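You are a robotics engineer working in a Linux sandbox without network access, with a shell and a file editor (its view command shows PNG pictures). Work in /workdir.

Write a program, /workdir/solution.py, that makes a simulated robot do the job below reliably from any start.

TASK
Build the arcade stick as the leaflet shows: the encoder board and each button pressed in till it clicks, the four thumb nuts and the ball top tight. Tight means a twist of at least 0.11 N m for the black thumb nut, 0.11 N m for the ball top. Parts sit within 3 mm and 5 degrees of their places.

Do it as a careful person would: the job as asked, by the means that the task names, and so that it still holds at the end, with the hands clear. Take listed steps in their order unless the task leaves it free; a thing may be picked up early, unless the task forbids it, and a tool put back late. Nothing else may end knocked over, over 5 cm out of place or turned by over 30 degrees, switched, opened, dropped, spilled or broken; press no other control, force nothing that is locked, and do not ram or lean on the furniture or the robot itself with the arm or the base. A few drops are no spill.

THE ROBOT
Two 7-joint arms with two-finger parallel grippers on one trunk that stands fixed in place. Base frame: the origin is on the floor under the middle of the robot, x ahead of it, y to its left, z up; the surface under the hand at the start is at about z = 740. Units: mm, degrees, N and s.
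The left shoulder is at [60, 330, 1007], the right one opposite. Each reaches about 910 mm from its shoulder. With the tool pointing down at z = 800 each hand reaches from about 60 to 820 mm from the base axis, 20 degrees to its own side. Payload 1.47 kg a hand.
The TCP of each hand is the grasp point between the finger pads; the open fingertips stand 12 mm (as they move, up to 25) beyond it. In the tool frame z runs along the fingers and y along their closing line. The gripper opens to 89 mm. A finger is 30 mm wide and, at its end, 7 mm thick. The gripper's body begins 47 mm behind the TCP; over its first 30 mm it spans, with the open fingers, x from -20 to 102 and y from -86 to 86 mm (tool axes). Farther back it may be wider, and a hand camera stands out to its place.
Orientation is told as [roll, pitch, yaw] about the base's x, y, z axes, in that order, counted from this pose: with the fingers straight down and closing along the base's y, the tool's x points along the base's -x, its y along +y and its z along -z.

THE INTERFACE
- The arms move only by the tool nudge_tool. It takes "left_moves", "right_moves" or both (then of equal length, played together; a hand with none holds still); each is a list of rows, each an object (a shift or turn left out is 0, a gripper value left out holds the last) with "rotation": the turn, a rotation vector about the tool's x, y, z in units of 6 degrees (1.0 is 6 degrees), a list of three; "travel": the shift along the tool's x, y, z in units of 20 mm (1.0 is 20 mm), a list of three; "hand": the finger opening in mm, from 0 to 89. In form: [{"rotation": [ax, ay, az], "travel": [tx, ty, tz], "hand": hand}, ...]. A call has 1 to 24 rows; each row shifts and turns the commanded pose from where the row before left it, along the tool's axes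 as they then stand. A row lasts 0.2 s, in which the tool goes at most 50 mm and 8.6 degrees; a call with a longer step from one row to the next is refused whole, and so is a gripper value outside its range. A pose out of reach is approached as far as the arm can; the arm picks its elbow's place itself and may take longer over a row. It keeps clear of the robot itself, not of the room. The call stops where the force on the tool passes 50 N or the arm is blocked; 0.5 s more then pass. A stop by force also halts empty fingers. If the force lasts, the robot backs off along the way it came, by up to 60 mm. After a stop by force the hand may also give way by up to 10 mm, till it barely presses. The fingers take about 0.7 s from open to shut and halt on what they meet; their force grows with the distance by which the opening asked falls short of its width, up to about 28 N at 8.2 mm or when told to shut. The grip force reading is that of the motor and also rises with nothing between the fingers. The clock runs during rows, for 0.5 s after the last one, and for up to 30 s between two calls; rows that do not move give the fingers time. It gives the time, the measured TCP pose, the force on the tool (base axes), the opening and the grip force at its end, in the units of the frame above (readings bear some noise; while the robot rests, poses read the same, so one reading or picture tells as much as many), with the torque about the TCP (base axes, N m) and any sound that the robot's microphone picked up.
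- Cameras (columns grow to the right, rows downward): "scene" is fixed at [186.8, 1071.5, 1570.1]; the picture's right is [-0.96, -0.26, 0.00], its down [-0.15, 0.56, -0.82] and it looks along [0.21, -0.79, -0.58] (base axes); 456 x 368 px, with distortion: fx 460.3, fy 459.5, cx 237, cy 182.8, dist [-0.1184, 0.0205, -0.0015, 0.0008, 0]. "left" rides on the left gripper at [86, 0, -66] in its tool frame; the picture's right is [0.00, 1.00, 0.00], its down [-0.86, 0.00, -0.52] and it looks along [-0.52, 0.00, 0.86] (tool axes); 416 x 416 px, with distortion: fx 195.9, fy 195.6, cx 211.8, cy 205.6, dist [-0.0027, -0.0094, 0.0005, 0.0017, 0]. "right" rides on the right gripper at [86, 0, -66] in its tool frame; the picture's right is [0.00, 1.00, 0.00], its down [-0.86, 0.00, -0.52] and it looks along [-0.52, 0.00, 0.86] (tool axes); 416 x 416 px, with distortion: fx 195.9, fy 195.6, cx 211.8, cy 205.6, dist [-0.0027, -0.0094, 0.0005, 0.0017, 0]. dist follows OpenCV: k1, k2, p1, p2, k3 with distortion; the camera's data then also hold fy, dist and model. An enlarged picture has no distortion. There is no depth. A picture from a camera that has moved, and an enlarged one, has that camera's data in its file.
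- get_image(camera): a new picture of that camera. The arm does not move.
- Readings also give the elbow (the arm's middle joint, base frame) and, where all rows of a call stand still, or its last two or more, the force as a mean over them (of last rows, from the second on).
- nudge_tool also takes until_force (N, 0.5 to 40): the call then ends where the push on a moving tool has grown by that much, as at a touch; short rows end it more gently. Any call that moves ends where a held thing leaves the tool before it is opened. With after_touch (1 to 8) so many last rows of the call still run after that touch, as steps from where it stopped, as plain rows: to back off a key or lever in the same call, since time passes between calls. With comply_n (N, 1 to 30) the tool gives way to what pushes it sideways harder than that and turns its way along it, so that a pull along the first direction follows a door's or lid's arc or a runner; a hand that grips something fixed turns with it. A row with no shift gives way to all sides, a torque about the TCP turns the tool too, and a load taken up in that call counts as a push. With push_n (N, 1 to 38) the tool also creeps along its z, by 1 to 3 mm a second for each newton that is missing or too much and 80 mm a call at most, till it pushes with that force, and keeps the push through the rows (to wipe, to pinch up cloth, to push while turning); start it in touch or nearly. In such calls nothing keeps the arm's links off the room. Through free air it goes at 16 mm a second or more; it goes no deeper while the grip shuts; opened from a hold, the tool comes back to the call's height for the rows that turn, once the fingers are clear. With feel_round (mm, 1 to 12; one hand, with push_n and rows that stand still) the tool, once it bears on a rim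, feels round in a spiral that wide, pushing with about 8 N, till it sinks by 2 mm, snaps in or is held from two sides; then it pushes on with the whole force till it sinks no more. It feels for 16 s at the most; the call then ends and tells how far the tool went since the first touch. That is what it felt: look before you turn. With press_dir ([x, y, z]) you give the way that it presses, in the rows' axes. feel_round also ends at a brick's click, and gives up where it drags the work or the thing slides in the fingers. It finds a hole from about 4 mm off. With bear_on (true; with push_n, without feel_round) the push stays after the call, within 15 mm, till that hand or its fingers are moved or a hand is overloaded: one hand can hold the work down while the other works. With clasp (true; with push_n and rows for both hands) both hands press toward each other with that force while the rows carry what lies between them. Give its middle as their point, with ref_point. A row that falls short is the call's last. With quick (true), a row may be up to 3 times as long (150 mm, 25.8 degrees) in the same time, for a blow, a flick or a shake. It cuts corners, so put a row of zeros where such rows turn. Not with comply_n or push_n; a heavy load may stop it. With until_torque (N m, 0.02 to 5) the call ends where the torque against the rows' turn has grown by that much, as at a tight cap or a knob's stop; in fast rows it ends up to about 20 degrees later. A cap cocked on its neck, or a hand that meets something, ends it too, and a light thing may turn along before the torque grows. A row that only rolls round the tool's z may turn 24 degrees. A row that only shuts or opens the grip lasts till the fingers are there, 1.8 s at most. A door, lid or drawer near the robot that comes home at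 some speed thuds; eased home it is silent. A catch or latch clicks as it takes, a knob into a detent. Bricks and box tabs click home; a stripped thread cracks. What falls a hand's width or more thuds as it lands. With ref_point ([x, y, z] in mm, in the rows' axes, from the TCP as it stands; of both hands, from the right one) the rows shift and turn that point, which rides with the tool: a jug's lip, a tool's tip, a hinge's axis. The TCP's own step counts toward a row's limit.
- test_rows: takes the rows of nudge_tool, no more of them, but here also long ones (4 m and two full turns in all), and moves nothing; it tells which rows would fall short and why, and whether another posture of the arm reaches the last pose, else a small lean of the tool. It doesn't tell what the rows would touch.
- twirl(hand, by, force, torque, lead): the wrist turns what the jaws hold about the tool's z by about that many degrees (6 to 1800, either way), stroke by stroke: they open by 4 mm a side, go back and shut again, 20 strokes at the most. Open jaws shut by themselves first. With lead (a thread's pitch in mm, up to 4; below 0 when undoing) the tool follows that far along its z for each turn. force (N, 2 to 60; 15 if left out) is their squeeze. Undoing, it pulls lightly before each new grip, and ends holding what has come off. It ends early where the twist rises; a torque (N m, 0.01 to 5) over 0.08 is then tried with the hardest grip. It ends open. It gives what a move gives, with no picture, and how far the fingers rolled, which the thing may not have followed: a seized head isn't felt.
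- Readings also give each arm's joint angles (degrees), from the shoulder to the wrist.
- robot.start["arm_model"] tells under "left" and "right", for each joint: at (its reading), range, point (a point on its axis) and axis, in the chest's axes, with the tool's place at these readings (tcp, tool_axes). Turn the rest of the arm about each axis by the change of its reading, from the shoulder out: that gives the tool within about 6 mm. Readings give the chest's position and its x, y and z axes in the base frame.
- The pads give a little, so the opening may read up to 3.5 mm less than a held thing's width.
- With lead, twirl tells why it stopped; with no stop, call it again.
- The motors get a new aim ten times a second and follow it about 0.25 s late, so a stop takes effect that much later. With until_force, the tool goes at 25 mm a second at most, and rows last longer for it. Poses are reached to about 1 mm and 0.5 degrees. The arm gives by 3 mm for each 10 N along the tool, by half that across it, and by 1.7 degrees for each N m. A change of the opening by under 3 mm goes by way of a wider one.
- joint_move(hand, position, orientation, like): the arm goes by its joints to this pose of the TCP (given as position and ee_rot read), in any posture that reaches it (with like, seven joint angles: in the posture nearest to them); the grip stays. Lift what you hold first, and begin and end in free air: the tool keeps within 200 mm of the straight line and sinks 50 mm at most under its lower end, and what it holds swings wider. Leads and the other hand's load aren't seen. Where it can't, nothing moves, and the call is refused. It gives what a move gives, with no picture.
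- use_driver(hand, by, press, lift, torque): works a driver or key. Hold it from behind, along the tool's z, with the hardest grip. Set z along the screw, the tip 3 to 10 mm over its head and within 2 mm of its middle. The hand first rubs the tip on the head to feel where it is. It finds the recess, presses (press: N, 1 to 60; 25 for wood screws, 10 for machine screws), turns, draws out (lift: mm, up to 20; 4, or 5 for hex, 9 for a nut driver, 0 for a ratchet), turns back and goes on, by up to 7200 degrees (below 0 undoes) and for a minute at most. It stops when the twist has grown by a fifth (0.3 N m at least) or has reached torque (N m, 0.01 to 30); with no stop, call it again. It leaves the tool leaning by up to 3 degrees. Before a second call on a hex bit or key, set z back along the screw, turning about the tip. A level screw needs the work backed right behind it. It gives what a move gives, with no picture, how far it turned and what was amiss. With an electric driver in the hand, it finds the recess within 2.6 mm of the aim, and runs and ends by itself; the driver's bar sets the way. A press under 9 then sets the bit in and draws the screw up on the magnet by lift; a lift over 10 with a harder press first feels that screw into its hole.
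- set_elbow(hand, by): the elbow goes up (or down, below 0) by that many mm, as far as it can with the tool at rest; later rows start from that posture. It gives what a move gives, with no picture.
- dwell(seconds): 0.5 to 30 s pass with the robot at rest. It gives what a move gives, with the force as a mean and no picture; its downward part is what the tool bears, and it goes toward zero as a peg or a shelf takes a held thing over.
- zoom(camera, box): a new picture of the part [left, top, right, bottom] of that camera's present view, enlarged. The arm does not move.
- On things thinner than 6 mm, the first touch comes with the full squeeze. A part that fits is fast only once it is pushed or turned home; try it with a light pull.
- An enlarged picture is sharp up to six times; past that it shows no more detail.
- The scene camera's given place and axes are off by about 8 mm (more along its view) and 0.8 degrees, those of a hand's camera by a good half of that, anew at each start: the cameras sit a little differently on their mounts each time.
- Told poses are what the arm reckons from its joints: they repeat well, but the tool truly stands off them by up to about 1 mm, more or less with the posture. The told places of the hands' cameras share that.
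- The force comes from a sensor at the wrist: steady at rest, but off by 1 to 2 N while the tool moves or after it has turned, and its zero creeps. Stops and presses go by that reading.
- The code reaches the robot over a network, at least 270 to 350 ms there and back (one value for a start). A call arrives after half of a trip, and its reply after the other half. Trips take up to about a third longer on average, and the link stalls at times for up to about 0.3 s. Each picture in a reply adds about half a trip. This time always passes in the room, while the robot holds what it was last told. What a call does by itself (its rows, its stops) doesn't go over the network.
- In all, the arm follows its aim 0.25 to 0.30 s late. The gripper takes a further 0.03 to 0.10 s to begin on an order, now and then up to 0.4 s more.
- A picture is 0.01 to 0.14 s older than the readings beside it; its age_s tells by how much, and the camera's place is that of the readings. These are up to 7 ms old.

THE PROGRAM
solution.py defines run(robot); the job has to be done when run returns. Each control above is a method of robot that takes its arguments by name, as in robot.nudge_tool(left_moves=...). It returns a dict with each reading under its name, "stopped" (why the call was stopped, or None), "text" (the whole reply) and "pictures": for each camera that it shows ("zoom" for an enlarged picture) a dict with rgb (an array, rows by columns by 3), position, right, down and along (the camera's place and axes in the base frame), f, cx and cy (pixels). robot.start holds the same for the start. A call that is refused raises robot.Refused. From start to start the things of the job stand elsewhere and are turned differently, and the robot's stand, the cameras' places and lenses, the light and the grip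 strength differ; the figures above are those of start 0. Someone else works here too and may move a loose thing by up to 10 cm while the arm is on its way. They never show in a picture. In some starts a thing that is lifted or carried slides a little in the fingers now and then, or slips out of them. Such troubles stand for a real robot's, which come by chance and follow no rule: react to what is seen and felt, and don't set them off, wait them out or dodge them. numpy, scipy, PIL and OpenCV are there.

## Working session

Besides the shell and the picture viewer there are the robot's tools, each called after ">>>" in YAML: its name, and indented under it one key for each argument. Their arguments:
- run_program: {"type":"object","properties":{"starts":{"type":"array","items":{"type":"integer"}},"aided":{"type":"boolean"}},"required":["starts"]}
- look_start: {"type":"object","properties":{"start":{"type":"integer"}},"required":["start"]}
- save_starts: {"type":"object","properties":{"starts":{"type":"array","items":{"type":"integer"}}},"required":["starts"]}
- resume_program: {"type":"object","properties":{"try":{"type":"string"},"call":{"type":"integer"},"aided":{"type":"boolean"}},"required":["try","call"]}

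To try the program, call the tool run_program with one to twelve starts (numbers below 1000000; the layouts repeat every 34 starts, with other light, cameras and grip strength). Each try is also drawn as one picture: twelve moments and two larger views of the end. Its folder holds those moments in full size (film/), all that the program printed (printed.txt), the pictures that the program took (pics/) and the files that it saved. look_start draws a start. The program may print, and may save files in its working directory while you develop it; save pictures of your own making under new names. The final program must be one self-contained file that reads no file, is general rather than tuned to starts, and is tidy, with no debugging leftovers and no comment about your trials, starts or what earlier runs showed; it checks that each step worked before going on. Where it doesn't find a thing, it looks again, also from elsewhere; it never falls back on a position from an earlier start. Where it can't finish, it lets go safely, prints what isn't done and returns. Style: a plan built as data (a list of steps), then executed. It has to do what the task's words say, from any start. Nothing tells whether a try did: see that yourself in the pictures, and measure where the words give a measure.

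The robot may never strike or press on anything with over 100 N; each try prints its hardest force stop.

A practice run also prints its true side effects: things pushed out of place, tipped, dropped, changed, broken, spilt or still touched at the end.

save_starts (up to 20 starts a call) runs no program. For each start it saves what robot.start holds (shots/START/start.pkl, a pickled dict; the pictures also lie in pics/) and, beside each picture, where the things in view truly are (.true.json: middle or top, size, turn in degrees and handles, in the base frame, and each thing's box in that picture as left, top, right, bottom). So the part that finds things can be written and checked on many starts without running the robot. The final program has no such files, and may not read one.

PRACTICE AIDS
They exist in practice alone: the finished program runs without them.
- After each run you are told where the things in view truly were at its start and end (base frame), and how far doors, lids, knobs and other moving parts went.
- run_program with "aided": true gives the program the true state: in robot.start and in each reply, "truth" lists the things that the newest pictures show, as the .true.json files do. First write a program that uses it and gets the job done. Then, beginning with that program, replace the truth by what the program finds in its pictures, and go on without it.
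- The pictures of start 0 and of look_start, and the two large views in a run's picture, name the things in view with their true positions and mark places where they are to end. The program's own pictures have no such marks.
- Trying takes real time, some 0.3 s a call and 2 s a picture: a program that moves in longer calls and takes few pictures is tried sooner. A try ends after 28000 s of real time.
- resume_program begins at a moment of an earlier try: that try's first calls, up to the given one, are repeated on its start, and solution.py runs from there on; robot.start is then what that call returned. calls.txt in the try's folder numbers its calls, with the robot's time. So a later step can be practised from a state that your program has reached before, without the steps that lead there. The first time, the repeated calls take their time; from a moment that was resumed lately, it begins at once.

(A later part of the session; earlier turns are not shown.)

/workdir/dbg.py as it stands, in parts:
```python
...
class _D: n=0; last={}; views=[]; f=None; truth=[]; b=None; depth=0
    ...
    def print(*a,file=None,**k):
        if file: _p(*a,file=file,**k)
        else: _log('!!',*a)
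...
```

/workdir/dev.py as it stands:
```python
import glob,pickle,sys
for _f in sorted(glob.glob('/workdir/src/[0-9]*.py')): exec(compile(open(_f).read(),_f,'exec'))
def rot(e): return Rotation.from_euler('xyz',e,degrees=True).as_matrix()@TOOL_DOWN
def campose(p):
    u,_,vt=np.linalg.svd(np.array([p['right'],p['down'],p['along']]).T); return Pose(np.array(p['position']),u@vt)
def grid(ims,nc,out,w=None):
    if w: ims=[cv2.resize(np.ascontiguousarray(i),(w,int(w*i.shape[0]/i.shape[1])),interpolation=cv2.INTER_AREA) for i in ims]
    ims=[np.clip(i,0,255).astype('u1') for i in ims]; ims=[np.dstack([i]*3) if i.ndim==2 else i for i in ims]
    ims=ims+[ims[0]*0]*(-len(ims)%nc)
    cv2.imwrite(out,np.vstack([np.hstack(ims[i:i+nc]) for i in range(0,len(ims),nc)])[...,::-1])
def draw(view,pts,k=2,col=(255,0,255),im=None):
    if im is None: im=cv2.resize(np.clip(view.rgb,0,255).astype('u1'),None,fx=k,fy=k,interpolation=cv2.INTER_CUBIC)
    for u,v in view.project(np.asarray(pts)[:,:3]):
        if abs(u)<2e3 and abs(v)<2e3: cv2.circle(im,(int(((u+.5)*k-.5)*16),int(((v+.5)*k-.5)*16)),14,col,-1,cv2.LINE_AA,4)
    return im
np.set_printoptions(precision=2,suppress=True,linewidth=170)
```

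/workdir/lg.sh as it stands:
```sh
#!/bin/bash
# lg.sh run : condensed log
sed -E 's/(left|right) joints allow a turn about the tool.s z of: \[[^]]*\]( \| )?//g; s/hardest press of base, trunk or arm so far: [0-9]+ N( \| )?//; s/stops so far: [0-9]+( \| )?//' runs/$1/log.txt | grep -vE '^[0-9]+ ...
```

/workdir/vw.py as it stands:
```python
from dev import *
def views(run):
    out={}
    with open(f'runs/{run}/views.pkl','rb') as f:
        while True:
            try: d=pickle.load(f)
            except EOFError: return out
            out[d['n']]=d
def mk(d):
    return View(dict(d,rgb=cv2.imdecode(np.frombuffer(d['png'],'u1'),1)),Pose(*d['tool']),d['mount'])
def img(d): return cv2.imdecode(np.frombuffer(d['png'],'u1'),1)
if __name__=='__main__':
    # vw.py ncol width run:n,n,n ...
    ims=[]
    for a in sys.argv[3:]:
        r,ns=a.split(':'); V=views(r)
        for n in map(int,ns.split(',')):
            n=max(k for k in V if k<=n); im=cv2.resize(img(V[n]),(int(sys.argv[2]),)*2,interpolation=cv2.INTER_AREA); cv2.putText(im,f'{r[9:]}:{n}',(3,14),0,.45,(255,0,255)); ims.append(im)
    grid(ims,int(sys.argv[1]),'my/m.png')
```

View /workdir/my/m.png

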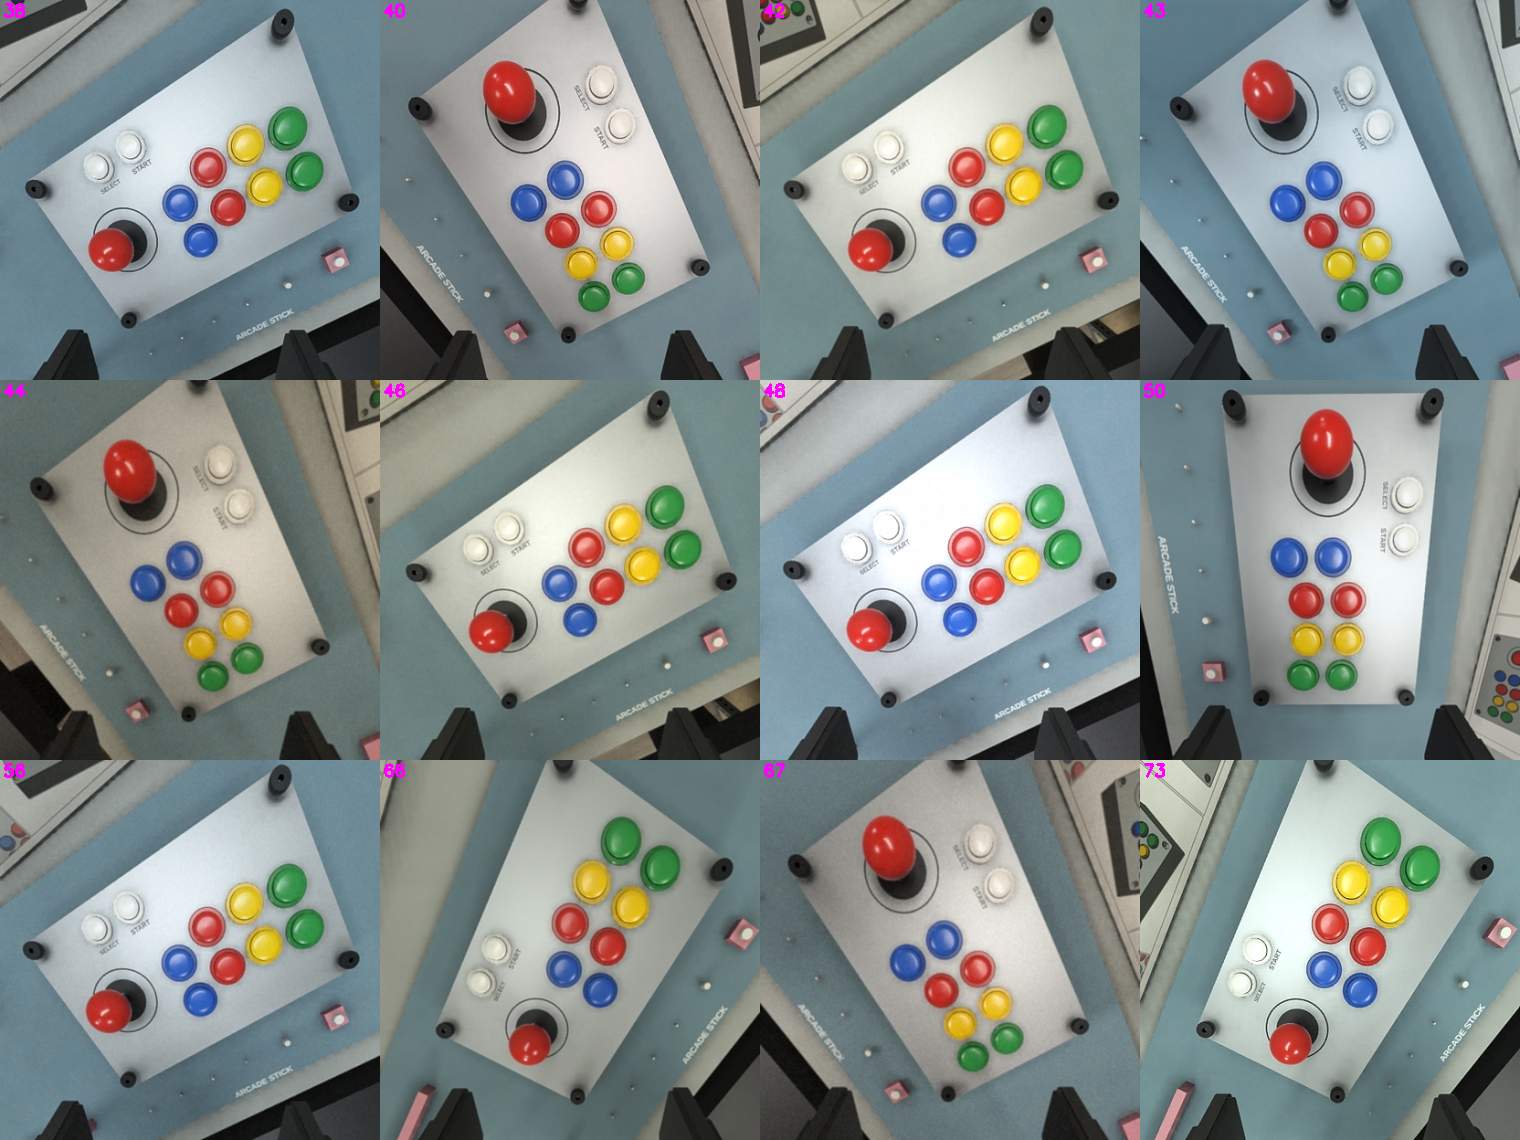

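```bash
cd /workdir && for r in runs/036_*; do echo "== $r"; grep -E '!!' $r/log.txt | cut -c1-170; done; cat g.sh; cat dbg.py | head -120
```

```text
== runs/036_start38
146 366s !! fit the button panel at (0, 0): the panel is not between the hands
208 503s !! fit the button panel at (0, 0): the panel is not between the hands
242 583s !! fit the button panel at (0, 0): the panel is not between the hands
962 2403s !! the arcade stick is built
== runs/036_start40
950 2440s !! the arcade stick is built
== runs/036_start42
828 2171s !! the arcade stick is built
== runs/036_start43
601 1799s !! fit the yellow large button at (14, -60): the large button has slid in the fingers
775 2118s !! fit the small button at (62, 28): the small button is no longer where it was seen
871 2319s !! fit the shaft sleeve at (-4, 78): the fingers did not close on the shaft sleeve
1005 2677s !! the arcade stick is built
== runs/036_start44
696 1854s !! fit the green large button at (8, -97): the fingers met something beside the large button
962 2461s !! the arcade stick is built
== runs/036_start46
956 2466s !! the arcade stick is built
== runs/036_start48
149 399s !! fit the button panel at (0, 0): the panel is not between the hands
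342 982s !! fit the thumb nut at (-73, -118): the thumb nut has slid in the fingers
1091 2713s !! the arcade stick is built
== runs/036_start50
878 2274s !! the arcade stick is built
== runs/036_start56
498 1511s !! fit the red large button at (-25, -23): the large button has slipped out of the fingers
512 1538s !! fit the red large button at (-25, -23): the large button is no longer where it was seen
936 2450s !! the arcade stick is built
== runs/036_start66
311 1364s !! fit the button panel at (0, 0): the panel is not between the hands
1153 3509s !! the arcade stick is built
== runs/036_start67
901 2300s !! the arcade stick is built
== runs/036_start73
673 1701s !! fit the yellow large button at (14, -60): the large button is no longer where it was seen
1022 2439s !! the arcade stick is built
#!/bin/bash
# g.sh run from to : terse log
./lg.sh $1 260 | awk -v a=$2 -v b=$3 '$1>=a && $1<=b' | grep -vE "${V:-> (scan|take)|still|feel|None}" | sed -E 's/ F\[[^]]*\]//; s/best_grasp (.) <[^>]*> ->/grasp \1 /; s/inspect (.) <[^>]*> -> </insp \1 </; s/(in_fingers|with_hole) ([^ ]+) <[^>]*> ->/\1 \2/; s/  +/ /g; s/\[ /[/g; s/joint_move.*moved/jm/; s/; the commanded pose.*//; s/fit the //; s/ j3=-?[0-9]{1,2}$//' | cut -c1-${W:-150}; echo


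import pickle, time as _t, traceback as _tb, os as _os
_run=run
class _D: n=0; last={}; views=[]; f=None; truth=[]; b=None; depth=0
def _fmt(x):
    if isinstance(x,Thing): return f"<{x.colour} {x.kind.name.split()[0]} {x.pose.p.round(1)} t{angle(x.pose.axis,Z):.0f} {x.score:.2f}>"
    if isinstance(x,Pose): return f"{x.p.round(1)}y{x.yaw:.1f}t{min(angle(x.axis,Z),angle(x.axis,-Z)):.0f}"
    if isinstance(x,Grasp): return f"G({_fmt(x.pose)} c{x.cost:.1f} gap{x.gap:.1f} o{x.opening:.0f})"
    if isinstance(x,Arm): return x.name[0].upper()
    if isinstance(x,Kind): return x.name
    if isinstance(x,Step): return x.title
    if isinstance(x,View): return f"v{x.n}"
    if isinstance(x,np.ndarray): return str(x.round(1))
    if isinstance(x,(list,tuple)): return '('+','.join(map(_fmt,x[:6]))+')' if len(x)<9 else '..'
    if isinstance(x,(float,np.floating)): return f"{x:.2f}"
    if isinstance(x,(int,str,bool,np.bool_,type(None))): return str(x)
    return ''
def _log(*a): print(_D.n,f"{_D.last.get('time_s',0):.0f}s",*a,file=_D.f,flush=True)
def _true(p):
    ts=[t for t in _D.truth or [] if norm(p-t['centre'])<25]
    return ' '.join(f"TRUE[{t['name'].split()[-1]} {(p-t['centre']).round(1)} t{t['tilt']}]" for t in ts)
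def _wrap(o,k,pre=False):
    g=o[k] if isinstance(o,dict) else getattr(o,k)
    def f(*a,**kw):
        s=' '.join(filter(None,map(_fmt,a[:2] if k=='best_grasp' else a)))
        if pre: _log('>',k,s)
        r=g(*a,**kw)
        if not pre: _log(k,s,'->',_fmt(r),_true(r.pose.p) if isinstance(r,Thing) else '',(f"at {(a[0].pose.p-a[1].p).round(1)} F{_D.last[a[0].name+'_wrist_force']} j3={a[0].joints[2]:.0f}" if k=='feel' else f'o={a[0].opening}' if k=='take' else ''))
        return r
    o.__setitem__(k,f) if isinstance(o,dict) else setattr(o,k,f)
def _state(b):
    r=b.room; th=lambda t:(t.kind.name,t.pose.p,t.pose.R,t.colour,float(t.score))
    return dict(case=(r.case.p,r.case.R),mat=(r.mat.p,r.mat.R),loose=[th(t) for t in r.loose],fitted={s.title:th(t) for s,t in r.fitted.items()},arms={a.name:(a.mount,a.camera_bias,a.parked,(a.skew.p,a.skew.R)) for a in b.arms},n=_D.n,truth=_D.truth,
        lens={a.name:{k:b.arms[0].robot.start['pictures'][a.name][k] for k in('f','cx','cy')} for a in b.arms})
def _restore(b,st):
    K={k.name:k for k in FITS}; th=lambda t:Thing(K[t[0]],Pose(np.array(t[1]),np.array(t[2])),t[3],t[4])
    b.room=Room(Pose(*map(np.array,st['mat'])),b.arms); b.room.case=Pose(*map(np.array,st['case'])); b.room.loose=[th(t) for t in st['loose']]
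    b.room.fitted={s:th(st['fitted'][s.title]) for s in PLAN if s.title in st['fitted']}
    for a in b.arms: m,c,a.parked,k=st['arms'][a.name]; a.skew=Pose(*map(np.array,k)); a.mount,a.camera_bias=np.array(m),np.array(c)
def run(robot):
    global print
    np.set_printoptions(suppress=True); _D.f=open('log.txt','w'); _p=print; G=run.__globals__; states={}; vf=open('views.pkl','wb'); st=G.get('_RESUME')
    def print(*a,file=None,**k):
        if file: _p(*a,file=file,**k)
        else: _log('!!',*a)
    if st:
        _D.n=st['n']; robot.start['pictures']={k:dict(v,rgb=np.zeros((416,416,3))) for k,v in st['lens'].items()}
    class P:
        def __getattr__(_,k):
            if k in('start','Refused'): return getattr(robot,k)
            def f(**kw):
                try: r=getattr(robot,k)(**kw)
                except robot.Refused as e: _log('   REFUSED',k,str(e)[:60],np.round(kw.get('position',0)),np.round(kw.get('orientation',0))); raise
                finally: _D.n+=1
                if k=='zoom': _D.pic=r['pictures']['zoom']; _D.truth=r.get('truth')
                else:
                    _D.last=r; ex=[l for l in r['text'].split('\n') if l.strip() and not l.startswith(('left_','right_','chest','time_s','left joints allow','right joints allow','stops so far','hardest press')) and 'by as much as was asked' not in l]
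                    if ex or k=='twirl': _log('  ',k,' | '.join(ex)[:260],f"by={kw['by']:.0f} tq={kw.get('torque')} j3={r[kw['hand']+'_joint angles'][2]} j7={r[kw['hand']+'_joint angles'][6]} {r[kw['hand']+'_position']}" if k=='twirl' else '')
                    if _D.b and _D.b.room:
                        g=[(vec(*r[a.name+'_elbow'][:2])-a.chain.corner).min() for a in _D.b.arms]
                        if min(g)<90: _log('   ELBOW',k,g)
                return r
            return f
    look=Arm.look
    def lk(a,*x):
        v=look(a,*x); v.n=_D.n; p=_D.pic
        pickle.dump(dict(n=v.n,png=cv2.imencode('.jpg',np.array(p['rgb']),[1,97,7,0x111111])[1].tobytes(),f=p['f'],cx=p['cx'],cy=p['cy'],tool=(v.tool.p,v.tool.R),tcp=(a.pose.p,a.pose.R),mount=a.mount,arm=a.name,truth=_D.truth),vf); vf.flush(); return v
    Arm.look=lk
    for o,ks,pre in ((G,'best_grasp in_fingers with_hole',0),(Finder,'inspect probe calibrate find_case',0),(Finder,'scan',1),(Arm,'feel',0),(Arm,'take',0),(Clasp,'sight move',0),(Room,'move_case',1),(Handler,'hand_over set_down recover carry look_under',1)):
        for k in ks.split(): _wrap(o,k,pre)
    cs=Handler.check_still_there; rf=refine
    def cst(s,a,t):
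        def r(*x): q=rf(*x); _log('still',_fmt(x[0]),(q.pose.p-t.pose.p).round(1),_fmt(q.score)); return q
        G['refine']=r
        try: return cs(s,a,t)
        finally: G['refine']=rf
    Handler.check_still_there=cst
    pf=perform
    def perf(b,step):
        _D.b=b
        if st and not b.room: _restore(b,st)
        if st and (step.title in st['fitted'] or step is PLAN[0]): return True
        if b.room: states[step.title]=_state(b); pickle.dump(states,open('states.pkl','wb'))
        _log('=====',step.title,f'cpu {_t.process_time():.0f}'); return pf(b,step)
    G['perform']=perf
    try: _run(P())
    except Exception: _log('CRASH',_tb.format_exc()); _p('CRASH',_tb.format_exc()[-300:])
    _log(f'end cpu {_t.process_time():.0f}')
```

```bash
cd /workdir && W=170 ./g.sh 036_start66 30 285 | head -120
```

```text
37 76s probe R [349.7 74.7 805.6] 8 8 -> 0.10 
37 76s calibrate R -> [432.7 104.6 805.7]y-0.1t0 
53 183s ===== encoder board at (0, -42) cpu 93
58 208s insp R < encoder [542.7 -169.2 759.8] t0 0.84> 
58 208s grasp R G([542.7 -169.3 787.5]y-173.1t0 c3.1 gap2.3 o55) 
65 224s > carry R [432.6 62.3 816.7]y-90.2t0
68 231s in_fingers v68 < encoder [432.8 61.8 788.5] t4 0.78> 
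75 244s nudge_tool heard: snap 
84 260s insp R < encoder [432.9 62.4 766.3] t0 0.78> 
86 263s > move_case [432.7 104.8 805.9]y-0.1t0
86 263s ===== lever unit at (-4, 78) cpu 98
101 364s insp L <black lever [407.8 -63.7 785.7] t58 0.47> 
107 376s insp L <gray lever [375.9 1.5 781.4] t8 0.30> 
125 546s insp L <gray lever [373.9 208.9 781.2] t1 0.33> 
197 991s insp L <white lever [490.8 201.4 785.9] t3 0.34> 
201 1031s nudge_tool right hand out of reach, approached as far as the arm can: row 4 (row 4: the arm would meet the other arm; short by 5.0 mm and 0.0 degrees) 
237 1210s insp L <black lever [407.9 -63.3 785.6] t56 0.63> 
237 1210s grasp L G([405.8 -47.1 812.3]y98.2t21 c9.3 gap4.6 o63) 
237 1210s grasp R G([404.7 -39.5 811.2]y-81.8t36 c9.1 gap1.2 o63) 
245 1230s > set_down L
245 1230s > carry L [417.1 -98.8 834.2]y60.0t35
256 1252s insp L <white lever [424.3 -86.1 774.9] t0 0.59> 
256 1252s grasp L G([424.3 -86.1 807.6]y59.5t0 c0.0 gap26.5 o63) 
263 1268s > carry L [429. 183.4 844.5]y89.9t0
266 1274s in_fingers v266 <white lever [428.9 183.7 811.2] t1 0.73> 
277 1296s insp L <white lever [428.4 183. 779.9] t0 0.60> 
279 1299s > move_case [433. 104.5 805.9]y-0.1t0
279 1299s ===== button panel at (0, 0) cpu 911
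283 1306s insp L <gray button [407.9 394.8 774.3] t0 0.87> 
```

```bash
cd /workdir && W=170 V='> (take)|None' ./g.sh 036_start43 815 900 | head -70; W=170 V='> (take)|None' ./g.sh 036_start44 686 730 | head -50
```

```text
815 2198s nudge_tool heard: snap 
819 2203s > move_case [431.1 56.7 806.1]y-0.1t0
819 2203s ===== shaft sleeve at (-4, 78) cpu 146
830 2230s REFUSED jm [159. 199. 886.] [0. 13. -120.]
832 2232s REFUSED jm [159. 199. 886.] [0. 13. -120.]
835 2236s REFUSED jm [159. 199. 886.] [0. 13. -120.]
857 2289s insp L <gray shaft [583.8 374.3 747.1] t90 0.33> 
865 2306s insp L <gray shaft [243.8 47.5 758.1] t90 0.53> 
865 2306s grasp L G([243.7 65.4 778.7]y-89.8t0 c2.7 gap2.5 o25) 
867 2313s feel L [243.7 65.4 808.7]y-89.8t0 -> -0.12 at [0.6 -0.4 -0.1]
868 2313s still (v868) [0.6 0.4 0. ] 0.31
870 2318s feel L [243.7 65.4 778.7]y-89.8t0 -> -0.22 at [0.2 0. -0.2]
871 2319s !! shaft sleeve at (-4, 78): the fingers did not close on the shaft sleeve
871 2319s > recover 
876 2330s > move_case [430.7 56.6 806.1]y-0.1t0
876 2330s > scan -170.00 -7.85 290.00
880 2336s > scan -170.00 -7.85 290.00
896 2367s insp L <black shaft [308.3 -258.8 767.6] t0 0.77> 
896 2367s grasp L G([308.3 -258.8 796.7]y150.0t0 c0.1 gap12.7 o25) 
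898 2374s feel L [308.3 -258.8 826.7]y150.0t0 -> -0.02 at [-0.3 -0.1 -0. ]
899 2374s still (v899) [-0. 0.1 0. ] 0.85

686 1834s > move_case [481.2 55.1 805.8]y0.0t0
686 1834s ===== green large button at (8, -97) cpu 140
690 1840s insp R <green large [322.4 -387. 755.6] t82 0.50> 
690 1840s grasp R G([324.8 -368.8 772.1]y-97.3t8 c11.6 gap-1.1 o37) 
690 1840s grasp L G([323.7 -377.3 772.7]y82.7t12 c18.6 gap6.4 o44) 
692 1847s feel R [325.3 -364.7 801.9]y-97.3t8 -> 0.15 at [-0.2 -0. 0.1]
693 1847s still (v693) [-0.6 0.1 0. ] 0.47
696 1854s feel R [324.8 -368.8 772.1]y-97.3t8 -> 5.15 at [0.9 0.9 5.1]
696 1854s !! green large button at (8, -97): the fingers met something beside the large button
696 1854s > recover 
701 1863s > move_case [481.5 55. 805.8]y0.0t0
701 1863s > scan -160.39 -400.00 290.00
707 1875s insp R <green large [321.6 -387.1 755.6] t82 0.60> 
707 1875s grasp R G([321.6 -387.1 774.3]y-97.2t0 c14.1 gap6.5 o44) 
707 1875s grasp L G([322.8 -377.4 772.7]y82.8t12 c26.6 gap6.4 o44) 
709 1882s feel R [321.6 -387.1 804.3]y-97.2t0 -> 0.56 at [0.4 0.1 0.6]
710 1882s still (v710) [0.4 0.3 0. ] 0.62
712 1887s feel R [321.6 -387.1 774.3]y-97.2t0 -> 0.36 at [0.6 0.5 0.4]
714 1890s > set_down R
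714 1890s > carry R [458. -200.1 815.7]y-90.0t0
716 1897s feel R [458. -200.1 799.7]y-90.0t0 -> 0.18 at [0.2 -0. 0.2]
718 1902s feel R [458. -200.1 777.7]y-90.0t0 -> 7.68 at [0.2 -0.1 7.7]
725 1911s insp R <green large [458.8 -200.2 766.6] t82 0.57> 
725 1911s grasp R G([459. -181.8 783.1]y-90.5t8 c0.1 gap6.3 o41) 
727 1918s feel R [459. -177.6 812.9]y-90.5t8 -> -1.05 at [0.2 0.1 -1.1]
728 1918s still (v728) [0. -0.5 0. ] 0.65
730 1922s feel R [459. -181.8 783.1]y-90.5t8 -> 1.02 at [0.1 -0.2 1.1]
```

```bash
cd /workdir && export OMP_NUM_THREADS=1 OPENBLAS_NUM_THREADS=1; W=200 V='zzz' ./g.sh 036_start66 52 110 | head -60; python3 - <<'E'
from ev import *
print([v['n'] for v in views('036_start66') if v['n']<130])
E
sed -n 54,102p runs/036_start66/calls.txt | cut -c1-160
```

```text
53 183s ===== encoder board at (0, -42) cpu 93
58 208s insp R < encoder [542.7 -169.2 759.8] t0 0.84> 
58 208s grasp R G([542.7 -169.3 787.5]y-173.1t0 c3.1 gap2.3 o55) 
60 215s feel R [542.7 -169.3 810.5]y-173.1t0 -> 0.76 at [0.3 0.1 0.8]
61 215s still (v61) [0.2 -0.5 0. ] 0.81
63 220s feel R [542.7 -169.3 787.5]y-173.1t0 -> 0.56 at [-0.2 0.1 0.6]
64 222s take R < encoder [542.7 -169.2 759.8] t0 1.00> 44 -> None o=43.9
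65 224s > carry R [432.6 62.3 816.7]y-90.2t0
68 231s in_fingers v68 < encoder [432.8 61.8 788.5] t4 0.78> 
69 233s feel R [432.6 62.3 806.7]y-90.2t0 -> -0.44 at [0.3 -0.2 -0.4]
72 240s feel R [432.6 62.3 792.7]y-90.2t0 -> 4.26 at [0.2 0.7 4.3]
75 244s nudge_tool heard: snap 
84 260s insp R < encoder [432.9 62.4 766.3] t0 0.78> 
86 263s > move_case [432.7 104.8 805.9]y-0.1t0
86 263s ===== lever unit at (-4, 78) cpu 98
88 266s inspect R <white lever [549.4 -225.1 763.9] t0 0.35> -> None 
93 289s inspect L <gray lever [420.4 173. 763.9] t0 0.35> -> None 
93 289s > scan 0 0 290
95 293s > scan 0 -200 290
101 364s insp L <black lever [407.8 -63.7 785.7] t58 0.47> 
103 367s inspect L <white lever [470.1 4.4 778.9] t0 0.40> -> None 
107 376s insp L <gray lever [375.9 1.5 781.4] t8 0.30> 
109 380s inspect L <gray lever [422.3 -10.1 789.7] t58 0.33> -> None 
109 380s > scan 190 0 290

54 201.0 s joint_move
55 204.1 s joint_move
56 204.4 s zoom
57 207.6 s nudge_tool
58 207.9 s zoom
59 210.8 s nudge_tool
60 215.4 s nudge_tool
61 215.8 s zoom
62 217.2 s nudge_tool
63 220.0 s nudge_tool
64 222.0 s nudge_tool
65 223.9 s nudge_tool
66 229.7 s nudge_tool
67 231.0 s nudge_tool
68 231.5 s zoom
69 233.4 s nudge_tool
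70 234.6 s nudge_tool
71 238.1 s nudge_tool
72 239.7 s nudge_tool
73 241.2 s nudge_tool
74 242.7 s nudge_tool
75 244.3 s nudge_tool
76 246.5 s nudge_tool
77 248.3 s nudge_tool
78 250.1 s nudge_tool
79 251.8 s nudge_tool
80 253.6 s nudge_tool
81 256.2 s joint_move
82 256.6 s zoom
83 259.6 s nudge_tool
84 260.1 s zoom
85 262.9 s joint_move
86 263.2 s zoom
87 266.3 s joint_move
88 266.7 s zoom
89 276.7 s joint_move
90 279.9 s joint_move
91 280.3 s zoom
92 289.1 s joint_move
93 289.5 s zoom
94 293.3 s joint_move
95 293.7 s zoom
96 326.4 s joint_move
97 326.8 s zoom
98 359.3 s nudge_tool
99 359.7 s zoom
100 363.9 s joint_move
101 364.4 s zoom
102 367.3 s joint_moveTraceback (most recent call last):
  File "<stdin>", line 2, in <module>
TypeError: 'int' object is not subscriptable
```

```bash
cd /workdir && cat src/60_finder.py src/45_room.py
```

```text
# ---------------------------------------------------------------- looking about

RIM_HEIGHT = 740 - TABLE
SURVEY = [(x, y, 350) for x, y in ((115, -335), (-120, -335), (-120, -55), (-120, 235), (115, 235), (115, -55))]
SEARCH = [(x, y, 290) for y in (-400, -200, 0, 200, 370) for x in (-170, 0, 190)]


def proof_needed(thing, strict):
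    """The score from which on a thing is believed; many edges look like a fallen part that has no colour."""
    needed = 0.47 if abs(thing.pose.axis[2]) < 0.9 and thing.colour not in HUES else 0.38
    return 0.5 if thing.kind is PANEL else needed - 0.08 * bool(thing.kind.profile and not strict)


class Finder:
    """Moves the hands' cameras about and keeps the model of the room up to date."""

    def __init__(self, robot):
        self.arms = Arm(robot, "left"), Arm(robot, "right")
        self.room = None

    def other(self, arm):
        return self.arms[arm is self.arms[0]]

    def by_reach(self, *places):
        """The arms in the order in which they suit the first place, and the others if they can."""
        def strain(arm):
            strains = [abs(norm((place - arm.chain.shoulder)[:2]) - 460) for place in places]
            return max(150, strains[0], min(max(strains), 240)) + strains[0] / 100 + 20 * arm.parked
        return sorted(self.arms, key=strain)

    def use(self, arm):
        """Gives that arm the table to itself."""
        self.park(self.other(arm))
        return arm

    def park(self, arm):
        if not arm.parked:
            self.travel(arm, Pose(arm.chain.shoulder + [350, 25 + 65 * arm.side, 300], down(180)))
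            arm.parked = True

    def rise(self, arm):
        arm.go(self.room.above(arm.aim, arm.held), step=20)

    def travel(self, arm, pose, target=None, opening=None):
        """Goes over everything on the table to the pose, or to the first place above it that is as high."""
        blocks, end = self.room.blocks(target), self.room.above(pose, arm.held)
        self.rise(arm)
        straight = between(arm.aim, end, 30, 8)
        if len(straight) > 4 or abs(arm.joints[2]) > 25 or any(clearance(blocks, at, 60) < 0 for at in straight[:-1]):
            self.swing_over(arm, end, blocks)
        arm.go(end, step=30, opening=opening)
        if opening is not None and abs(arm.opening - opening) > 1:
            arm.grip(opening)
        if norm(arm.pose.p - end.p) > 6:
            raise NoWay(f"the {arm.name} arm falls short of a pose")

    def swing_over(self, arm, end, blocks):
        """Goes by the joints to the pose or to just above it, by the first clear route that the robot takes."""
        start, hub = arm.pose, arm.chain.shoulder + [340, -130 * arm.side, 20]
        routes = [[end], [arm.halfway(end), end], [start + Z * 70, end + Z * 70], [Pose(hub, start.R), end],
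                  [Pose(hub, end.R), end], [Pose(hub, start.R), Pose(hub, end.R), end], [Pose(hub, down(180)), end]]
        least = min(6, arm.chain.wall_gap(arm.chain.forward(arm.joints)[1]),
                    *(clearance(blocks, place, arm.opening) for place in (start, end))) - 3
        for route in routes:
            if swing_gap(arm, route, blocks) > least:
                with contextlib.suppress(NoWay):
                    return [arm.swing_to(place) for place in route]
        raise NoWay(f"the {arm.name} arm finds no clear way")

    def view_from(self, arm, point, height, slant=0, leans=(13, 0, 26, -12), yaws=range(0, 360, 30), target=None):
        """Brings the camera that high over the point and slant aside; tells whether the arm can."""
        blocks, options = self.room.obstacles(target), []
        near = sorted((block for block in blocks if block.aside(point) > 0), key=lambda block: block.aside(point))[:6]
        for (rank, lean), yaw, aside in itertools.product(enumerate(leans), yaws, {slant, 0.7 * slant}):
            axes, eye = down(yaw, lean), point + turn(Z * yaw) @ [-aside, 0, height]
            pose = self.room.above(Pose(eye - axes @ CAMERA.p, axes))
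            sight = np.linspace(point + Z * 2, eye, 40)[:20]
            gaps = (block.aside(sight[sight[:, 2] < block.top]).min(initial=20) for block in near)
            free = min(gaps) if slant > 0 else 20
            options.append((150 * rank + 6 * abs(slant - aside) + 40 * (20 - free) + pose.turn_to(arm.pose), pose))
        fits = (pose for _, pose in sorted(options, key=lambda option: option[0])
                if clearance(blocks, pose, 80) > 6 and arm.effort(pose) < np.inf)
        for pose in itertools.islice(fits, 4):
            with contextlib.suppress(NoWay):
                self.travel(arm, pose, target, opening=80)
                return True
        return False

    def find_case(self):
        """Finds the case in a wide view, and at which end the lever's seat is."""
        arm, axes = self.use(self.arms[0]) if self.room else self.arms[0], down(180, 13)
        for x, y in ((460, 110), (400, 300), (560, 110)):
            arm.swing_to(Pose(vec(x, y, RIM_HEIGHT + 315) - axes @ CAMERA.p, axes))
            view = arm.look(None, 0.5)
            case, score = search_level(view, RIM, RIM_HEIGHT, range(-90, 90, 3), 3.0, view.rgb @ MAT_TINT)
            if score > 0.6:
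                view, shifts = arm.look(case.p, 300), grid_of((6, 1), (6, 1), 0, 0, 0, 0)
                ends = [Thing(LEVER_SEAT, case.varied(vec(0, 0, 0, 0, 0, yaw))) for yaw in (0, 180)]
                return max(ends, key=lambda end: best_change([view], end, shifts).score).pose
        raise Trouble("the case is not to be seen")

    def calibrate(self, arm):
        """Finds how the camera sits on the hand from views of the case's rim, and feels that rim's height."""
        case, views, biases = self.room.case, [], []
        bearing = heading(case.p - arm.chain.shoulder)
        arm.mount, arm.camera_bias = np.zeros(7), np.zeros(6)
        for yaw, lean, slant in ((180, 13, 0), (120, 30, -30), (45, 13, 0), (240, 0, 30), (315, 13, 0)):
            if any(self.view_from(self.use(arm), case.p, 260, slant, (lean, lean + 10, lean - 10), [bearing + turned])
                   for turned in (yaw, (yaw + 180) / 2)):
                views.append(arm.look(case.p, 340))
                biases.append(views[-1].tool.p - arm.pose.p)
        if len(views) < 3:
            raise Trouble("the case cannot be seen from enough sides")
        arm.mount, case, share = calibrate(views, case)
        if share < 0.5:
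            raise Trouble("the views of the case do not agree")
        bias = np.mean(biases, axis=0)
        rim = self.probe(arm, case([2 - CASE_HALF[0], 30 * arm.side, 0]) - bias, 8, 8)
        if abs(rim) > 5:
            raise Trouble("the case's rim is not where it was seen")
        arm.camera_bias[:3] = bias - Z * rim
        return case + -arm.camera_bias[:3]

    def probe(self, arm, point, above, below=4):
        """Feels with shut fingers how far over the point the first thing is, between these limits."""
        poses = sorted((Pose(point + Z * fingertip(0), down(yaw)) for yaw in arm.aim.yaw + np.arange(0, 360, 45)),
                       key=arm.pose.turn_to)
        pose = next((pose for pose in poses if arm.effort(pose) < np.inf), poses[0])
        self.travel(arm, pose + Z * (above + 5), opening=0)
        arm.home_in(pose + Z * (above + 2), step=10)
        return arm.feel(pose + Z * -below) - below

    def watch_case(self, arm):
        """Follows the case, which may have been shifted."""
        room = self.room
        kind, rise = (CLOSED_CASE, Z * DECK) if room.closed else (OPEN_CASE, -Z)

        def sight(pose):
            views = [arm.look(pose.p, 340)]
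            rough = best_change(views, Thing(kind, pose), grid_of((6, 1), (6, 1), 0, 0, 0, (3, 0.5)))
            return refine(views, rough, LEVEL, (1.2, 0.8))

        if self.view_from(self.use(arm), room.case.p, 260):
            seen = sight(room.case @ arm.skew + rise)
            covered = any(thing.kind is PANEL and room.grounds[0].aside(thing.pose.p) < 90 for thing in room.likely)
            if seen.score < 0.6 and not covered:
                yaws = room.case.yaw + np.arange(-45, 46, 3)
                found, _ = search_level(arm.look(None, 0.5), kind.marks, seen.pose.p[2], yaws, 3.0)
                seen = min(seen, sight(found), key=doubt)
            if seen.score > 0.55:
                room.move_case((seen.pose + -rise) @ arm.skew.inv)

    def scan(self, x, y, height):
        point = self.room.mat([x, y, MAT])
        for arm, yaws in itertools.product(self.by_reach(point + Y * 60), (range(0, 360, 90), range(0, 360, 30))):
            if self.view_from(self.use(arm), point, height, leans=(13, 4, 22), yaws=yaws):
                return self.room.scan(arm.look())
        return None

    def inspect(self, arm, guess):
        """What two close views show in the place of the guess, or None."""
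        kind, room = guess.kind, self.room
        kinds = [kind] if kind not in SMALL_PARTS else list(dict.fromkeys([kind] + lookalikes(guess.colour)))
        width, height = max(110 if kind.profile else 150, 1.2 * max(kind.size) + 40), 300 if kind is PANEL else 215
        if not self.view_from(self.use(arm), guess.foot, height, target=guess):
            return None
        top = arm.look(guess.pose.p, width)
        if kind is PANEL:
            thing = single_thing(top, kind, guess.foot[2])
            if thing.score < 0.6 and guess.score == SURE:
                thing = min(thing, fallen_panel(top, guess.pose), key=doubt)
        else:
            feet = [vec(*guess.foot[:2], level) for level in room.levels(guess.foot)
                    if abs(level - guess.foot[2]) > 5 and guess.score < SURE]
            searches = itertools.product([guess.foot] + feet, (16, 4))
            thing = min((recognise([top], kinds, foot, reach=reach) for foot, reach in searches), key=doubt)
        if thing.score < 0.3 or not self.view_from(arm, thing.foot, height - 10, 135, (0, 12, -12), target=guess):
            return None
        views = [top, arm.look(thing.pose.p, width)]
        if kind is PANEL:
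            thing = refine(views, thing, FREE, (8, 4, 2, 1))
        else:
            seats = [guess.foot[2]] * (guess in room.fitted.values())
            thing = recognise(views, kinds, thing.foot, room.levels(thing.foot) + seats, reach=8)
        if thing.kind is BALL:
            known = guess if kind is BALL and norm(thing.pose.p - guess.pose.p) < 4 else thing
            thing = with_hole(views, thing) or replace(thing, pose=Pose(thing.pose.p, known.pose.R))
        return thing if thing.score > 0.3 else None

    def confirm(self, guess, *places, strict=True):
        """Replaces a guess at a loose part by what is really there, seen by the arm that suits the places."""
        thing = self.inspect(self.by_reach(guess.pose.p, *places)[0], guess)
        self.room.forget(guess)
        if thing and not self.room.is_fitted(thing) and thing.score > proof_needed(thing, strict):
            self.room.settle(thing)
            return thing
        self.room.empty.append(guess.pose.p)
        self.room.changed += [guess.pose.p] * bool(guess.score > 0.6)
        return None

    def best_guess(self, kind, colour):
        """The loose thing that is most likely such a part, or None. One that has fallen on the case goes first."""
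        def promise(thing):
            if thing.matches(kind, colour):
                return thing.score + (thing.score > 0.55 and room.grounds[0].aside(thing.pose.p) < 0)
            alike = thing.kind in SMALL_PARTS and kind in lookalikes(thing.colour) and colour in ("", thing.colour)
            return 0.8 * thing.score * (alike and thing.score < SURE)

        room = self.room
        while room.changed:
            self.scan(*np.clip(room.mat.inv(room.changed.pop()), min(SEARCH), max(SEARCH)))
        return max(filter(promise, room.loose), key=promise, default=None)

    def find(self, kind, colour, *places):
        """Such a loose part, freshly seen. Where none is known, it looks over the table again."""
        self.room.sought = kind
        for viewpoints, strict in ((SEARCH, True), (SURVEY + SEARCH, False)):
            last = self.room.mat.inv(min(self.arms, key=lambda arm: arm.parked).pose.p)
            for viewpoint in [None] + sorted(viewpoints, key=lambda point: norm(point[:2] - last[:2])):
                if viewpoint:
                    self.scan(*viewpoint)
                while guess := self.best_guess(kind, colour):
                    thing = self.confirm(guess, *places, strict=strict)
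                    if thing and thing.matches(kind, colour):
                        return thing
            self.room.empty.clear()
        raise Lost(f"no {colour} {kind.name} is to be found".replace("  ", " "))

    def look_round(self, ball):
        """Seeks the hole of a ball that may have rolled, from low views on four sides."""
        arm = self.use(self.by_reach(ball.pose.p)[0])
        for yaw in range(0, 360, 90):
            if self.view_from(arm, ball.foot, 170, 220, (-12, 0), (yaw - 20, yaw, yaw + 20), ball):
                if seen := with_hole([arm.look(ball.pose.p, 110)], ball):
                    ball.pose = Pose(ball.pose.p, seen.pose.R)
                    return


# ---------------------------------------------------------------- keeping clear

@cache
def hand_points(opening):
    """Points on the outside of the hand in the tool frame, and the margin that each one needs."""
    half, tip = opening / 2, fingertip(opening)

    def mirrored(xs, ys, zs):
        return [(x, s * y, z) for x in xs for y in ys for z in zs for s in (-1, 1)]
    fingers = (mirrored((-15.7, -10, -5, 0, 5, 10, 15.7), (half, half + 6.5), (tip,))
               + mirrored((-15.7, 15.7), (half, half + 6.5), (tip - 12, tip - 25, tip - 38))
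               + mirrored((-8, 0, 8), (half + 12.5,), (tip - 7, tip - 22, tip - 38)))
    body = (mirrored((-15, 15), (half + 18,), (tip - 42,)) + mirrored((-7, 7), (half + 32, half + 47), (tip - 55,))
            + mirrored((-30, -15, 0, 15, 30), (8, 24, 46), (-47,)) + mirrored((-64, -48), (6, 18), (-78,))
            + mirrored((70, 86, 102), (6, 17), (-56,)) + mirrored((112,), (17,), (-85,))
            + mirrored((-64, 45), (35,), (-130, -250)))
    return np.array(fingers + body, float), np.repeat([0.0, 6.0], [len(fingers), len(body)])


def clearance(blocks, pose, opening):
    """The least gap between the hand and the blocks, up to 30 mm."""
    points, margins = hand_points(round(opening))
    points = pose(points)
    lowest = points[:, 2].min()
    return min([30.0] + [(block.distance(points) - margins).min() for block in blocks
                         if block.top > lowest - 36 and block.aside(pose.p) < 200])


def swing_gap(arm, route, blocks):
    """The least gap that the arm leaves when its joints take it evenly from pose to pose of the route."""
    gap, start = np.inf, arm.joints
    for end in map(arm.chain.solve, route):
        if end is None:
            return -np.inf
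        for joints in np.linspace(start, end, int(np.abs(end - start).max() / 15) + 6)[1:]:
            tool, points, _ = arm.chain.forward(joints)
            gap = min(gap, arm.chain.wall_gap(points), clearance(blocks, tool, arm.opening))
        start = end
    return gap


def low_over(blocks, poses, arm):
    """The poses at the heights at which the hand and its load just pass the blocks, rising and sinking only once."""
    hand, margins = hand_points(round(arm.opening))
    heights = []
    for pose in poses:
        load = replace(arm.held, pose=pose @ arm.held.pose)
        points = np.vstack([pose(hand), load.foot])
        reach = 8 + np.r_[margins, norm((load.hull - load.foot)[:, :2]).max()]
        drops = 9 + pose.p[2] - points[:, 2]
        heights.append(max((block.top + drops[block.aside(points) < reach]).max(initial=0) for block in blocks))
    heights = maximum_filter1d(heights, 3)
    heights = np.minimum(np.maximum.accumulate(heights), np.maximum.accumulate(heights[::-1])[::-1])
    return [Pose(vec(*pose.p[:2], height), pose.R) for pose, height in zip(poses, heights)]


class Room:
    """The table as far as it is known: the work mat's fixtures round the case, and the parts."""

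    def __init__(self, case, arms):
        self.case = self.mat = case
        self.columns = [Block(Pose(arm.chain.shoulder + Z * 400), radius=70) for arm in arms]
        self.loose, self.fitted = [], {}
        self.sought = BOARD     # the kind of part that is needed next
        self.changed = []       # places round which something has moved
        self.empty = []         # places where a guess came to nothing
        for arm in arms:
            arm.chain.corner = case([*CORNER, 0])[:2]

    def box(self, xs, ys, top):
        return Block(self.mat @ Pose(vec(np.mean(xs), np.mean(ys), top)), (np.ptp(xs) / 2, np.ptp(ys) / 2))

    def has(self, kind):
        return any(thing.kind is kind for thing in self.fitted.values())

    @property
    def closed(self):
        return self.has(PANEL)

    @property
    def likely(self):
        return [thing for thing in self.loose if thing.score > (0.45 if thing.kind in SMALL_PARTS else 0.55)]

    @property
    def grounds(self):
        """What a part can lie on: the case, the mat and the table."""
        return [Block(self.case + Z * (DECK if self.closed else FLOOR), CASE_HALF),
                self.box(*MAT_EXTENT, MAT), self.box(*TABLE_EXTENT, TABLE)]

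    @property
    def holes(self):
        """The button holes that are open in the deck."""
        places = [self.case([*hole, DECK]) for hole in sum(LARGE_HOLES.values(), SMALL_HOLES)] * self.closed
        return [Block(Pose(place), radius=15) for place in places
                if all(norm(thing.pose.p - place) > 10 for thing in self.fitted.values() if thing.kind.profile)]

    @property
    def walls(self):
        if self.closed:
            return self.grounds[:1]
        ends = corners(CASE_HALF[0] - 2, CASE_HALF[1] - 2)
        walls = [Block(self.case @ Pose((a + b) / 2), np.abs(a - b)[:2] / 2 + 2)
                 for a, b in zip(ends, np.roll(ends, 1, 0))]
        posts = [Block(self.case @ Pose(vec(*stud, 0)), radius=7) for stud in STUDS]
        return walls + posts + [Block(self.case @ Pose(vec(*SHAFT, -33)), (30, 30))]

    def levels(self, point):
        """The heights at which something may rest near the point."""
        blocks = self.grounds + [self.box(*stand) for stand in STANDS]
        cover = max((block.top for block in blocks if block.aside(point) < -14), default=0)
        sunk = [self.case.p[2] + DECK - BUTTON_DEPTH] * any(hole.aside(point) < -5 for hole in self.holes)
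        perched = [self.case.p[2] + FLOOR + 12] * (not self.closed and self.at_shaft(point))
        return [block.top for block in blocks if block.aside(point) < 14 and block.top >= cover] + sunk + perched

    def at_shaft(self, point):
        return bool(norm(self.case.inv(point)[:2] - SHAFT) < 30)

    def foot_of(self, view, point):
        """Where a small thing would stand that is seen in the direction of the point."""
        for ground in self.grounds:
            place = view.on_level(view.project(point), ground.top + 8)
            if ground.aside(place) < 0:
                return place - Z * 8
        return None

    def obstacles(self, target=None):
        """All that stands on the mat or round it, but the target; what stands round it begins beyond the target."""
        own = self.mat.inv(target.hull) if target else np.zeros((1, 3))
        low, high = own.min(0), own.max(0)
        leaflet = max(MAT_EXTENT[0][1], high[0] + 12)
        blocks = [self.box((leaflet + 20 * k, 700), LEAFLET_SPAN, MAT + 25 * k + 15) for k in range(10)]
        blocks += [self.box(TABLE_EXTENT[0], (-900, min(TRAY_EDGE, low[1] + 4)), TABLE + 40),
                   self.box(TABLE_EXTENT[0], (max(BASKET_EDGE, high[1] - 4), 900), TABLE + 60),
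                   self.box((-900, 900), (-1200, CORNER[1] + 15), 2000),
                   *self.walls, *self.columns]
        blocks += [Block(self.case @ Pose(vec(*stud, 12)), radius=3) for stud in STUDS]
        blocks += [self.box(*stand) for stand in STANDS]
        things = self.likely + list(self.fitted.values())
        return blocks + [block for thing in things if thing is not target for block in thing.blocks]

    def blocks(self, target=None):
        return self.grounds + self.obstacles(target)

    def hides(self, thing, eye):
        """Whether much of the thing is hidden from that place."""
        sight = np.linspace(thing.hull, eye, 40)[2:]
        return np.mean(np.any([block.distance(sight) < 0 for block in self.obstacles(thing)], axis=(0, 1))) > 0.4

    def above(self, pose, held=None):
        """The tool's pose, raised till the hand and its load are higher than all parts."""
        points = hand_points(20)[0] if held is None else np.vstack([hand_points(20)[0], held.hull])
        things = [thing for thing in self.likely if thing.kind is PANEL] + list(self.fitted.values())
        ceiling = max([self.case.p[2] + 42] + [thing.hull[:, 2].max() for thing in things]) + 10
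        return pose + Z * max(0, ceiling - pose(points)[:, 2].min())

    def overhang(self, thing):
        """The shift that takes the thing from under the rims of the tray and the basket."""
        ys = self.mat.inv(thing.hull)[:, 1]
        return self.mat.R[:, 1] * np.clip(max(0, TRAY_EDGE - ys.min()) + min(0, BASKET_EDGE - ys.max()), -6, 6)

    def ways(self, start, end, radius):
        """Lines over the table for a load of that radius, first those where a fall would do least harm."""
        gully = self.box((CASE_HALF[0], LEAFLET_FOOT), (-CASE_HALF[1], CASE_HALF[1]), MAT)
        perils = 4 * self.holes + 2 * [gully] + self.grounds[:1] * (1 if self.closed else 2)
        perils += [thing.blocks[0] for thing in self.likely] + [self.box(*stand) for stand in STANDS]

        def risk(line):
            edges = [np.abs(block.aside(line)) for block in self.grounds[:1] * 2 + self.grounds]
            return len(line) + np.sum(np.less(edges + [block.aside(line) for block in perils], radius + 4))

        def through(*stops):
            ends = [start, *stops, end]
            legs = [np.linspace(a, b, int(norm((b - a)[:2]) / 16) + 2)[1:] for a, b in zip(ends, ends[1:])]
            return np.vstack([start, *legs])

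        ring, own = vec(*CASE_HALF, 0) + radius + 14, self.case.inv(end)
        gates = [[]] + [[self.case(np.where(way, way * ring, own))] for way in (X, -X, Y, -Y)]
        stations = self.case(corners(*ring[:2]))
        lines = [through(*stops, *gate) for count in range(3) for stops in itertools.permutations(stations, count)
                 for gate in gates]
        return sorted(lines, key=risk)

    def move_case(self, case):
        for thing in self.fitted.values():
            thing.pose = case @ self.case.inv @ thing.pose
        self.case = case

    def is_fitted(self, thing):
        """Whether the thing is likely no more than a part that has been fitted."""
        def alike(other):
            looks = (other.colour, "gray", "white") + ("black",) * (other.kind is not LARGE)
            return other.kind in (thing.kind, NUT, LARGE, SMALL) and (thing.colour in looks or not thing.kind.colours)
        return any(norm((thing.pose.p - other.pose.p)[:2]) < (other.kind.size[0] / 2 if other.kind.profile else 10)
                   for other in filter(alike, self.fitted.values()))

    def note(self, thing):
        """Enters a guess at a loose part, unless a better one of its class is in its place."""
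        kinds = SMALL_PARTS if thing.kind in SMALL_PARTS else [thing.kind]
        rivals = [other for other in self.loose if other.kind in kinds and other.overlaps(thing)]
        if all(thing.score > other.score for other in rivals) and not self.is_fitted(thing):
            self.loose = [other for other in self.loose if other not in rivals] + [thing]

    def settle(self, thing):
        """Enters a part that is known for sure, in the stead of all guesses that it rules out."""
        def ruled_out(other):
            if other.kind is thing.kind and thing.kind not in SMALL_PARTS:
                return True
            if other.score >= SURE:
                return norm(other.pose.p - thing.pose.p) < 10
            return other.overlaps(thing) and (other.kind in SMALL_PARTS or other.score < 0.55)
        thing.score = SURE
        self.loose = [other for other in self.loose if not ruled_out(other)] + [thing]

    def forget(self, thing):
        self.loose = [other for other in self.loose if other is not thing]

    def scan(self, view):
        """Enters all that looks like a part in a view from above."""
        things = [single_thing(view, kind, self.mat.p[2] + level)
                  for kind, levels in SINGLE_LEVELS.items() if not self.has(kind) for level in levels]
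        leaflet = self.box((LEAFLET_FOOT, 900), LEAFLET_SPAN, TABLE)
        panels = [thing for thing in things + self.loose if thing.kind is PANEL and thing.score > 0.5]
        covers = [leaflet] + [panel.blocks[0] for panel in panels]
        feet = [self.foot_of(view, place) for place in blobs(view, self.mat.p[2] + MAT + 8)]
        feet = [foot for foot in feet if foot is not None and all(cover.aside(foot) > 0 for cover in covers)]
        things += [small_thing(view, foot) for foot in feet if self.closed or self.grounds[0].aside(foot) > 0]
        things += large_things(view, self.sought, feet)
        for thing in sorted(things, key=doubt):
            thing.score *= 0.7 ** sum(norm((place - thing.pose.p)[:2]) < 9 for place in self.empty)
            if thing.kind in (LEVER, WASHER) and self.at_shaft(thing.pose.p):
                thing.score *= 0.6      # their empty seats look much like them
            if thing.score > 0.33 and self.grounds[-1].aside(thing.pose.p) < 0 < leaflet.aside(thing.pose.p):
                self.note(thing)
```

```bash
cd /workdir && export OMP_NUM_THREADS=1 OPENBLAS_NUM_THREADS=1; python3 - <<'E'
from ev import *
print([n for n in views('036_start66') if n<130])
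E
cat ev.py; python3 vw.py 4 380 036_start66:41,43,45,47,51,53,56,58,61,68,86,101 2>&1 | tail -3
```

```text
[2, 3, 6, 8, 10, 12, 14, 24, 26, 28, 30, 32, 41, 43, 45, 49, 51, 53, 56, 58, 61, 68, 82, 84, 86, 88, 91, 93, 95, 97, 99, 101, 103, 105, 107, 109, 111, 114, 116, 118, 121, 123, 125, 127, 129]
# re-evaluates recorded close inspections: ev.py run...
from vw import *
import re,time
K={k.name.split()[0]:k for k in FITS}
def room_of(run,n):
    S=pickle.load(open(f'runs/{run}/states.pkl','rb')); st=max((s for s in S.values() if s['n']<=n),key=lambda s:s['n'])
    KK={k.name:k for k in FITS}; th=lambda t:Thing(KK[t[0]],Pose(np.array(t[1]),np.array(t[2])),t[3],t[4])
    r=Room(Pose(*map(np.array,st['mat'])),[]); r.case=Pose(*map(np.array,st['case'])); r.fitted={k:th(t) for k,t in st['fitted'].items()}; r.loose=[th(t) for t in st['loose']]; return r
def pairs(run):
    V=views(run); ks=sorted(V); last=0
    for l in open(f'runs/{run}/log.txt'):
        m=re.match(r'(\d+) \d+s inspect (.) <(\w*) (\w+) \[([^]]*)\] t(\d+) ([\d.]+)> -> (.*)',l)
        n=int(l.split()[0]) if l[0].isdigit() else last
        if m:
            vs=[k for k in ks if last<k<=n and V[k]['f']>600]
            if len(vs)>=2 and m[4]!='button': yield n,[mk(V[k]) for k in vs[-2:]],Thing(K[m[4]],Pose(vec(*map(float,m[5].split())),turn(Y*int(m[6]))),m[3],float(m[7])),m[8],V[vs[-1]]['truth']
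        last=n
def redo(run,n,vs,guess):
    room=room_of(run,n); kind=guess.kind
    if kind is LEVER and run<'025': guess.pose+=Z*-22
    kinds=[kind] if kind not in SMALL_PARTS else list(dict.fromkeys([kind]+lookalikes(guess.colour)))
    feet=[vec(*guess.foot[:2],l) for l in room.levels(guess.foot) if abs(l-guess.foot[2])>5 and guess.score<1]
    t=min((recognise(vs[:1],kinds,f,reach=q) for f in [guess.foot]+feet for q in (16,4)),key=doubt)
    return room,recognise(vs,kinds,t.foot,room.levels(t.foot)+[guess.foot[2]]*(guess.score==1),reach=8)
if __name__=='__main__':
  for run in sys.argv[1:]:
    for n,vs,g,old,T in pairs(run):
        room,t=redo(run,n,vs,g)
        tr=[f"{x['name'].split()[-1]} t{x['tilt']} d{norm(t.pose.p-x['centre']):.1f}" for x in T or [] if norm(t.pose.p-x['centre'])<(30 if t.kind is LEVER else 12)]
        print(run[9:],n,t.colour,t.kind.name.split()[0],*room.mat.inv(t.pose.p).round().astype(int),f't{angle(t.pose.axis,Z):.0f} {t.score:.2f} so{stands_out(vs[0],t):.2f} so{stands_out(vs[1],t):.2f} old',(re.findall(r'([\d.]+)>',old) or ['-'])[0],*tr)
```

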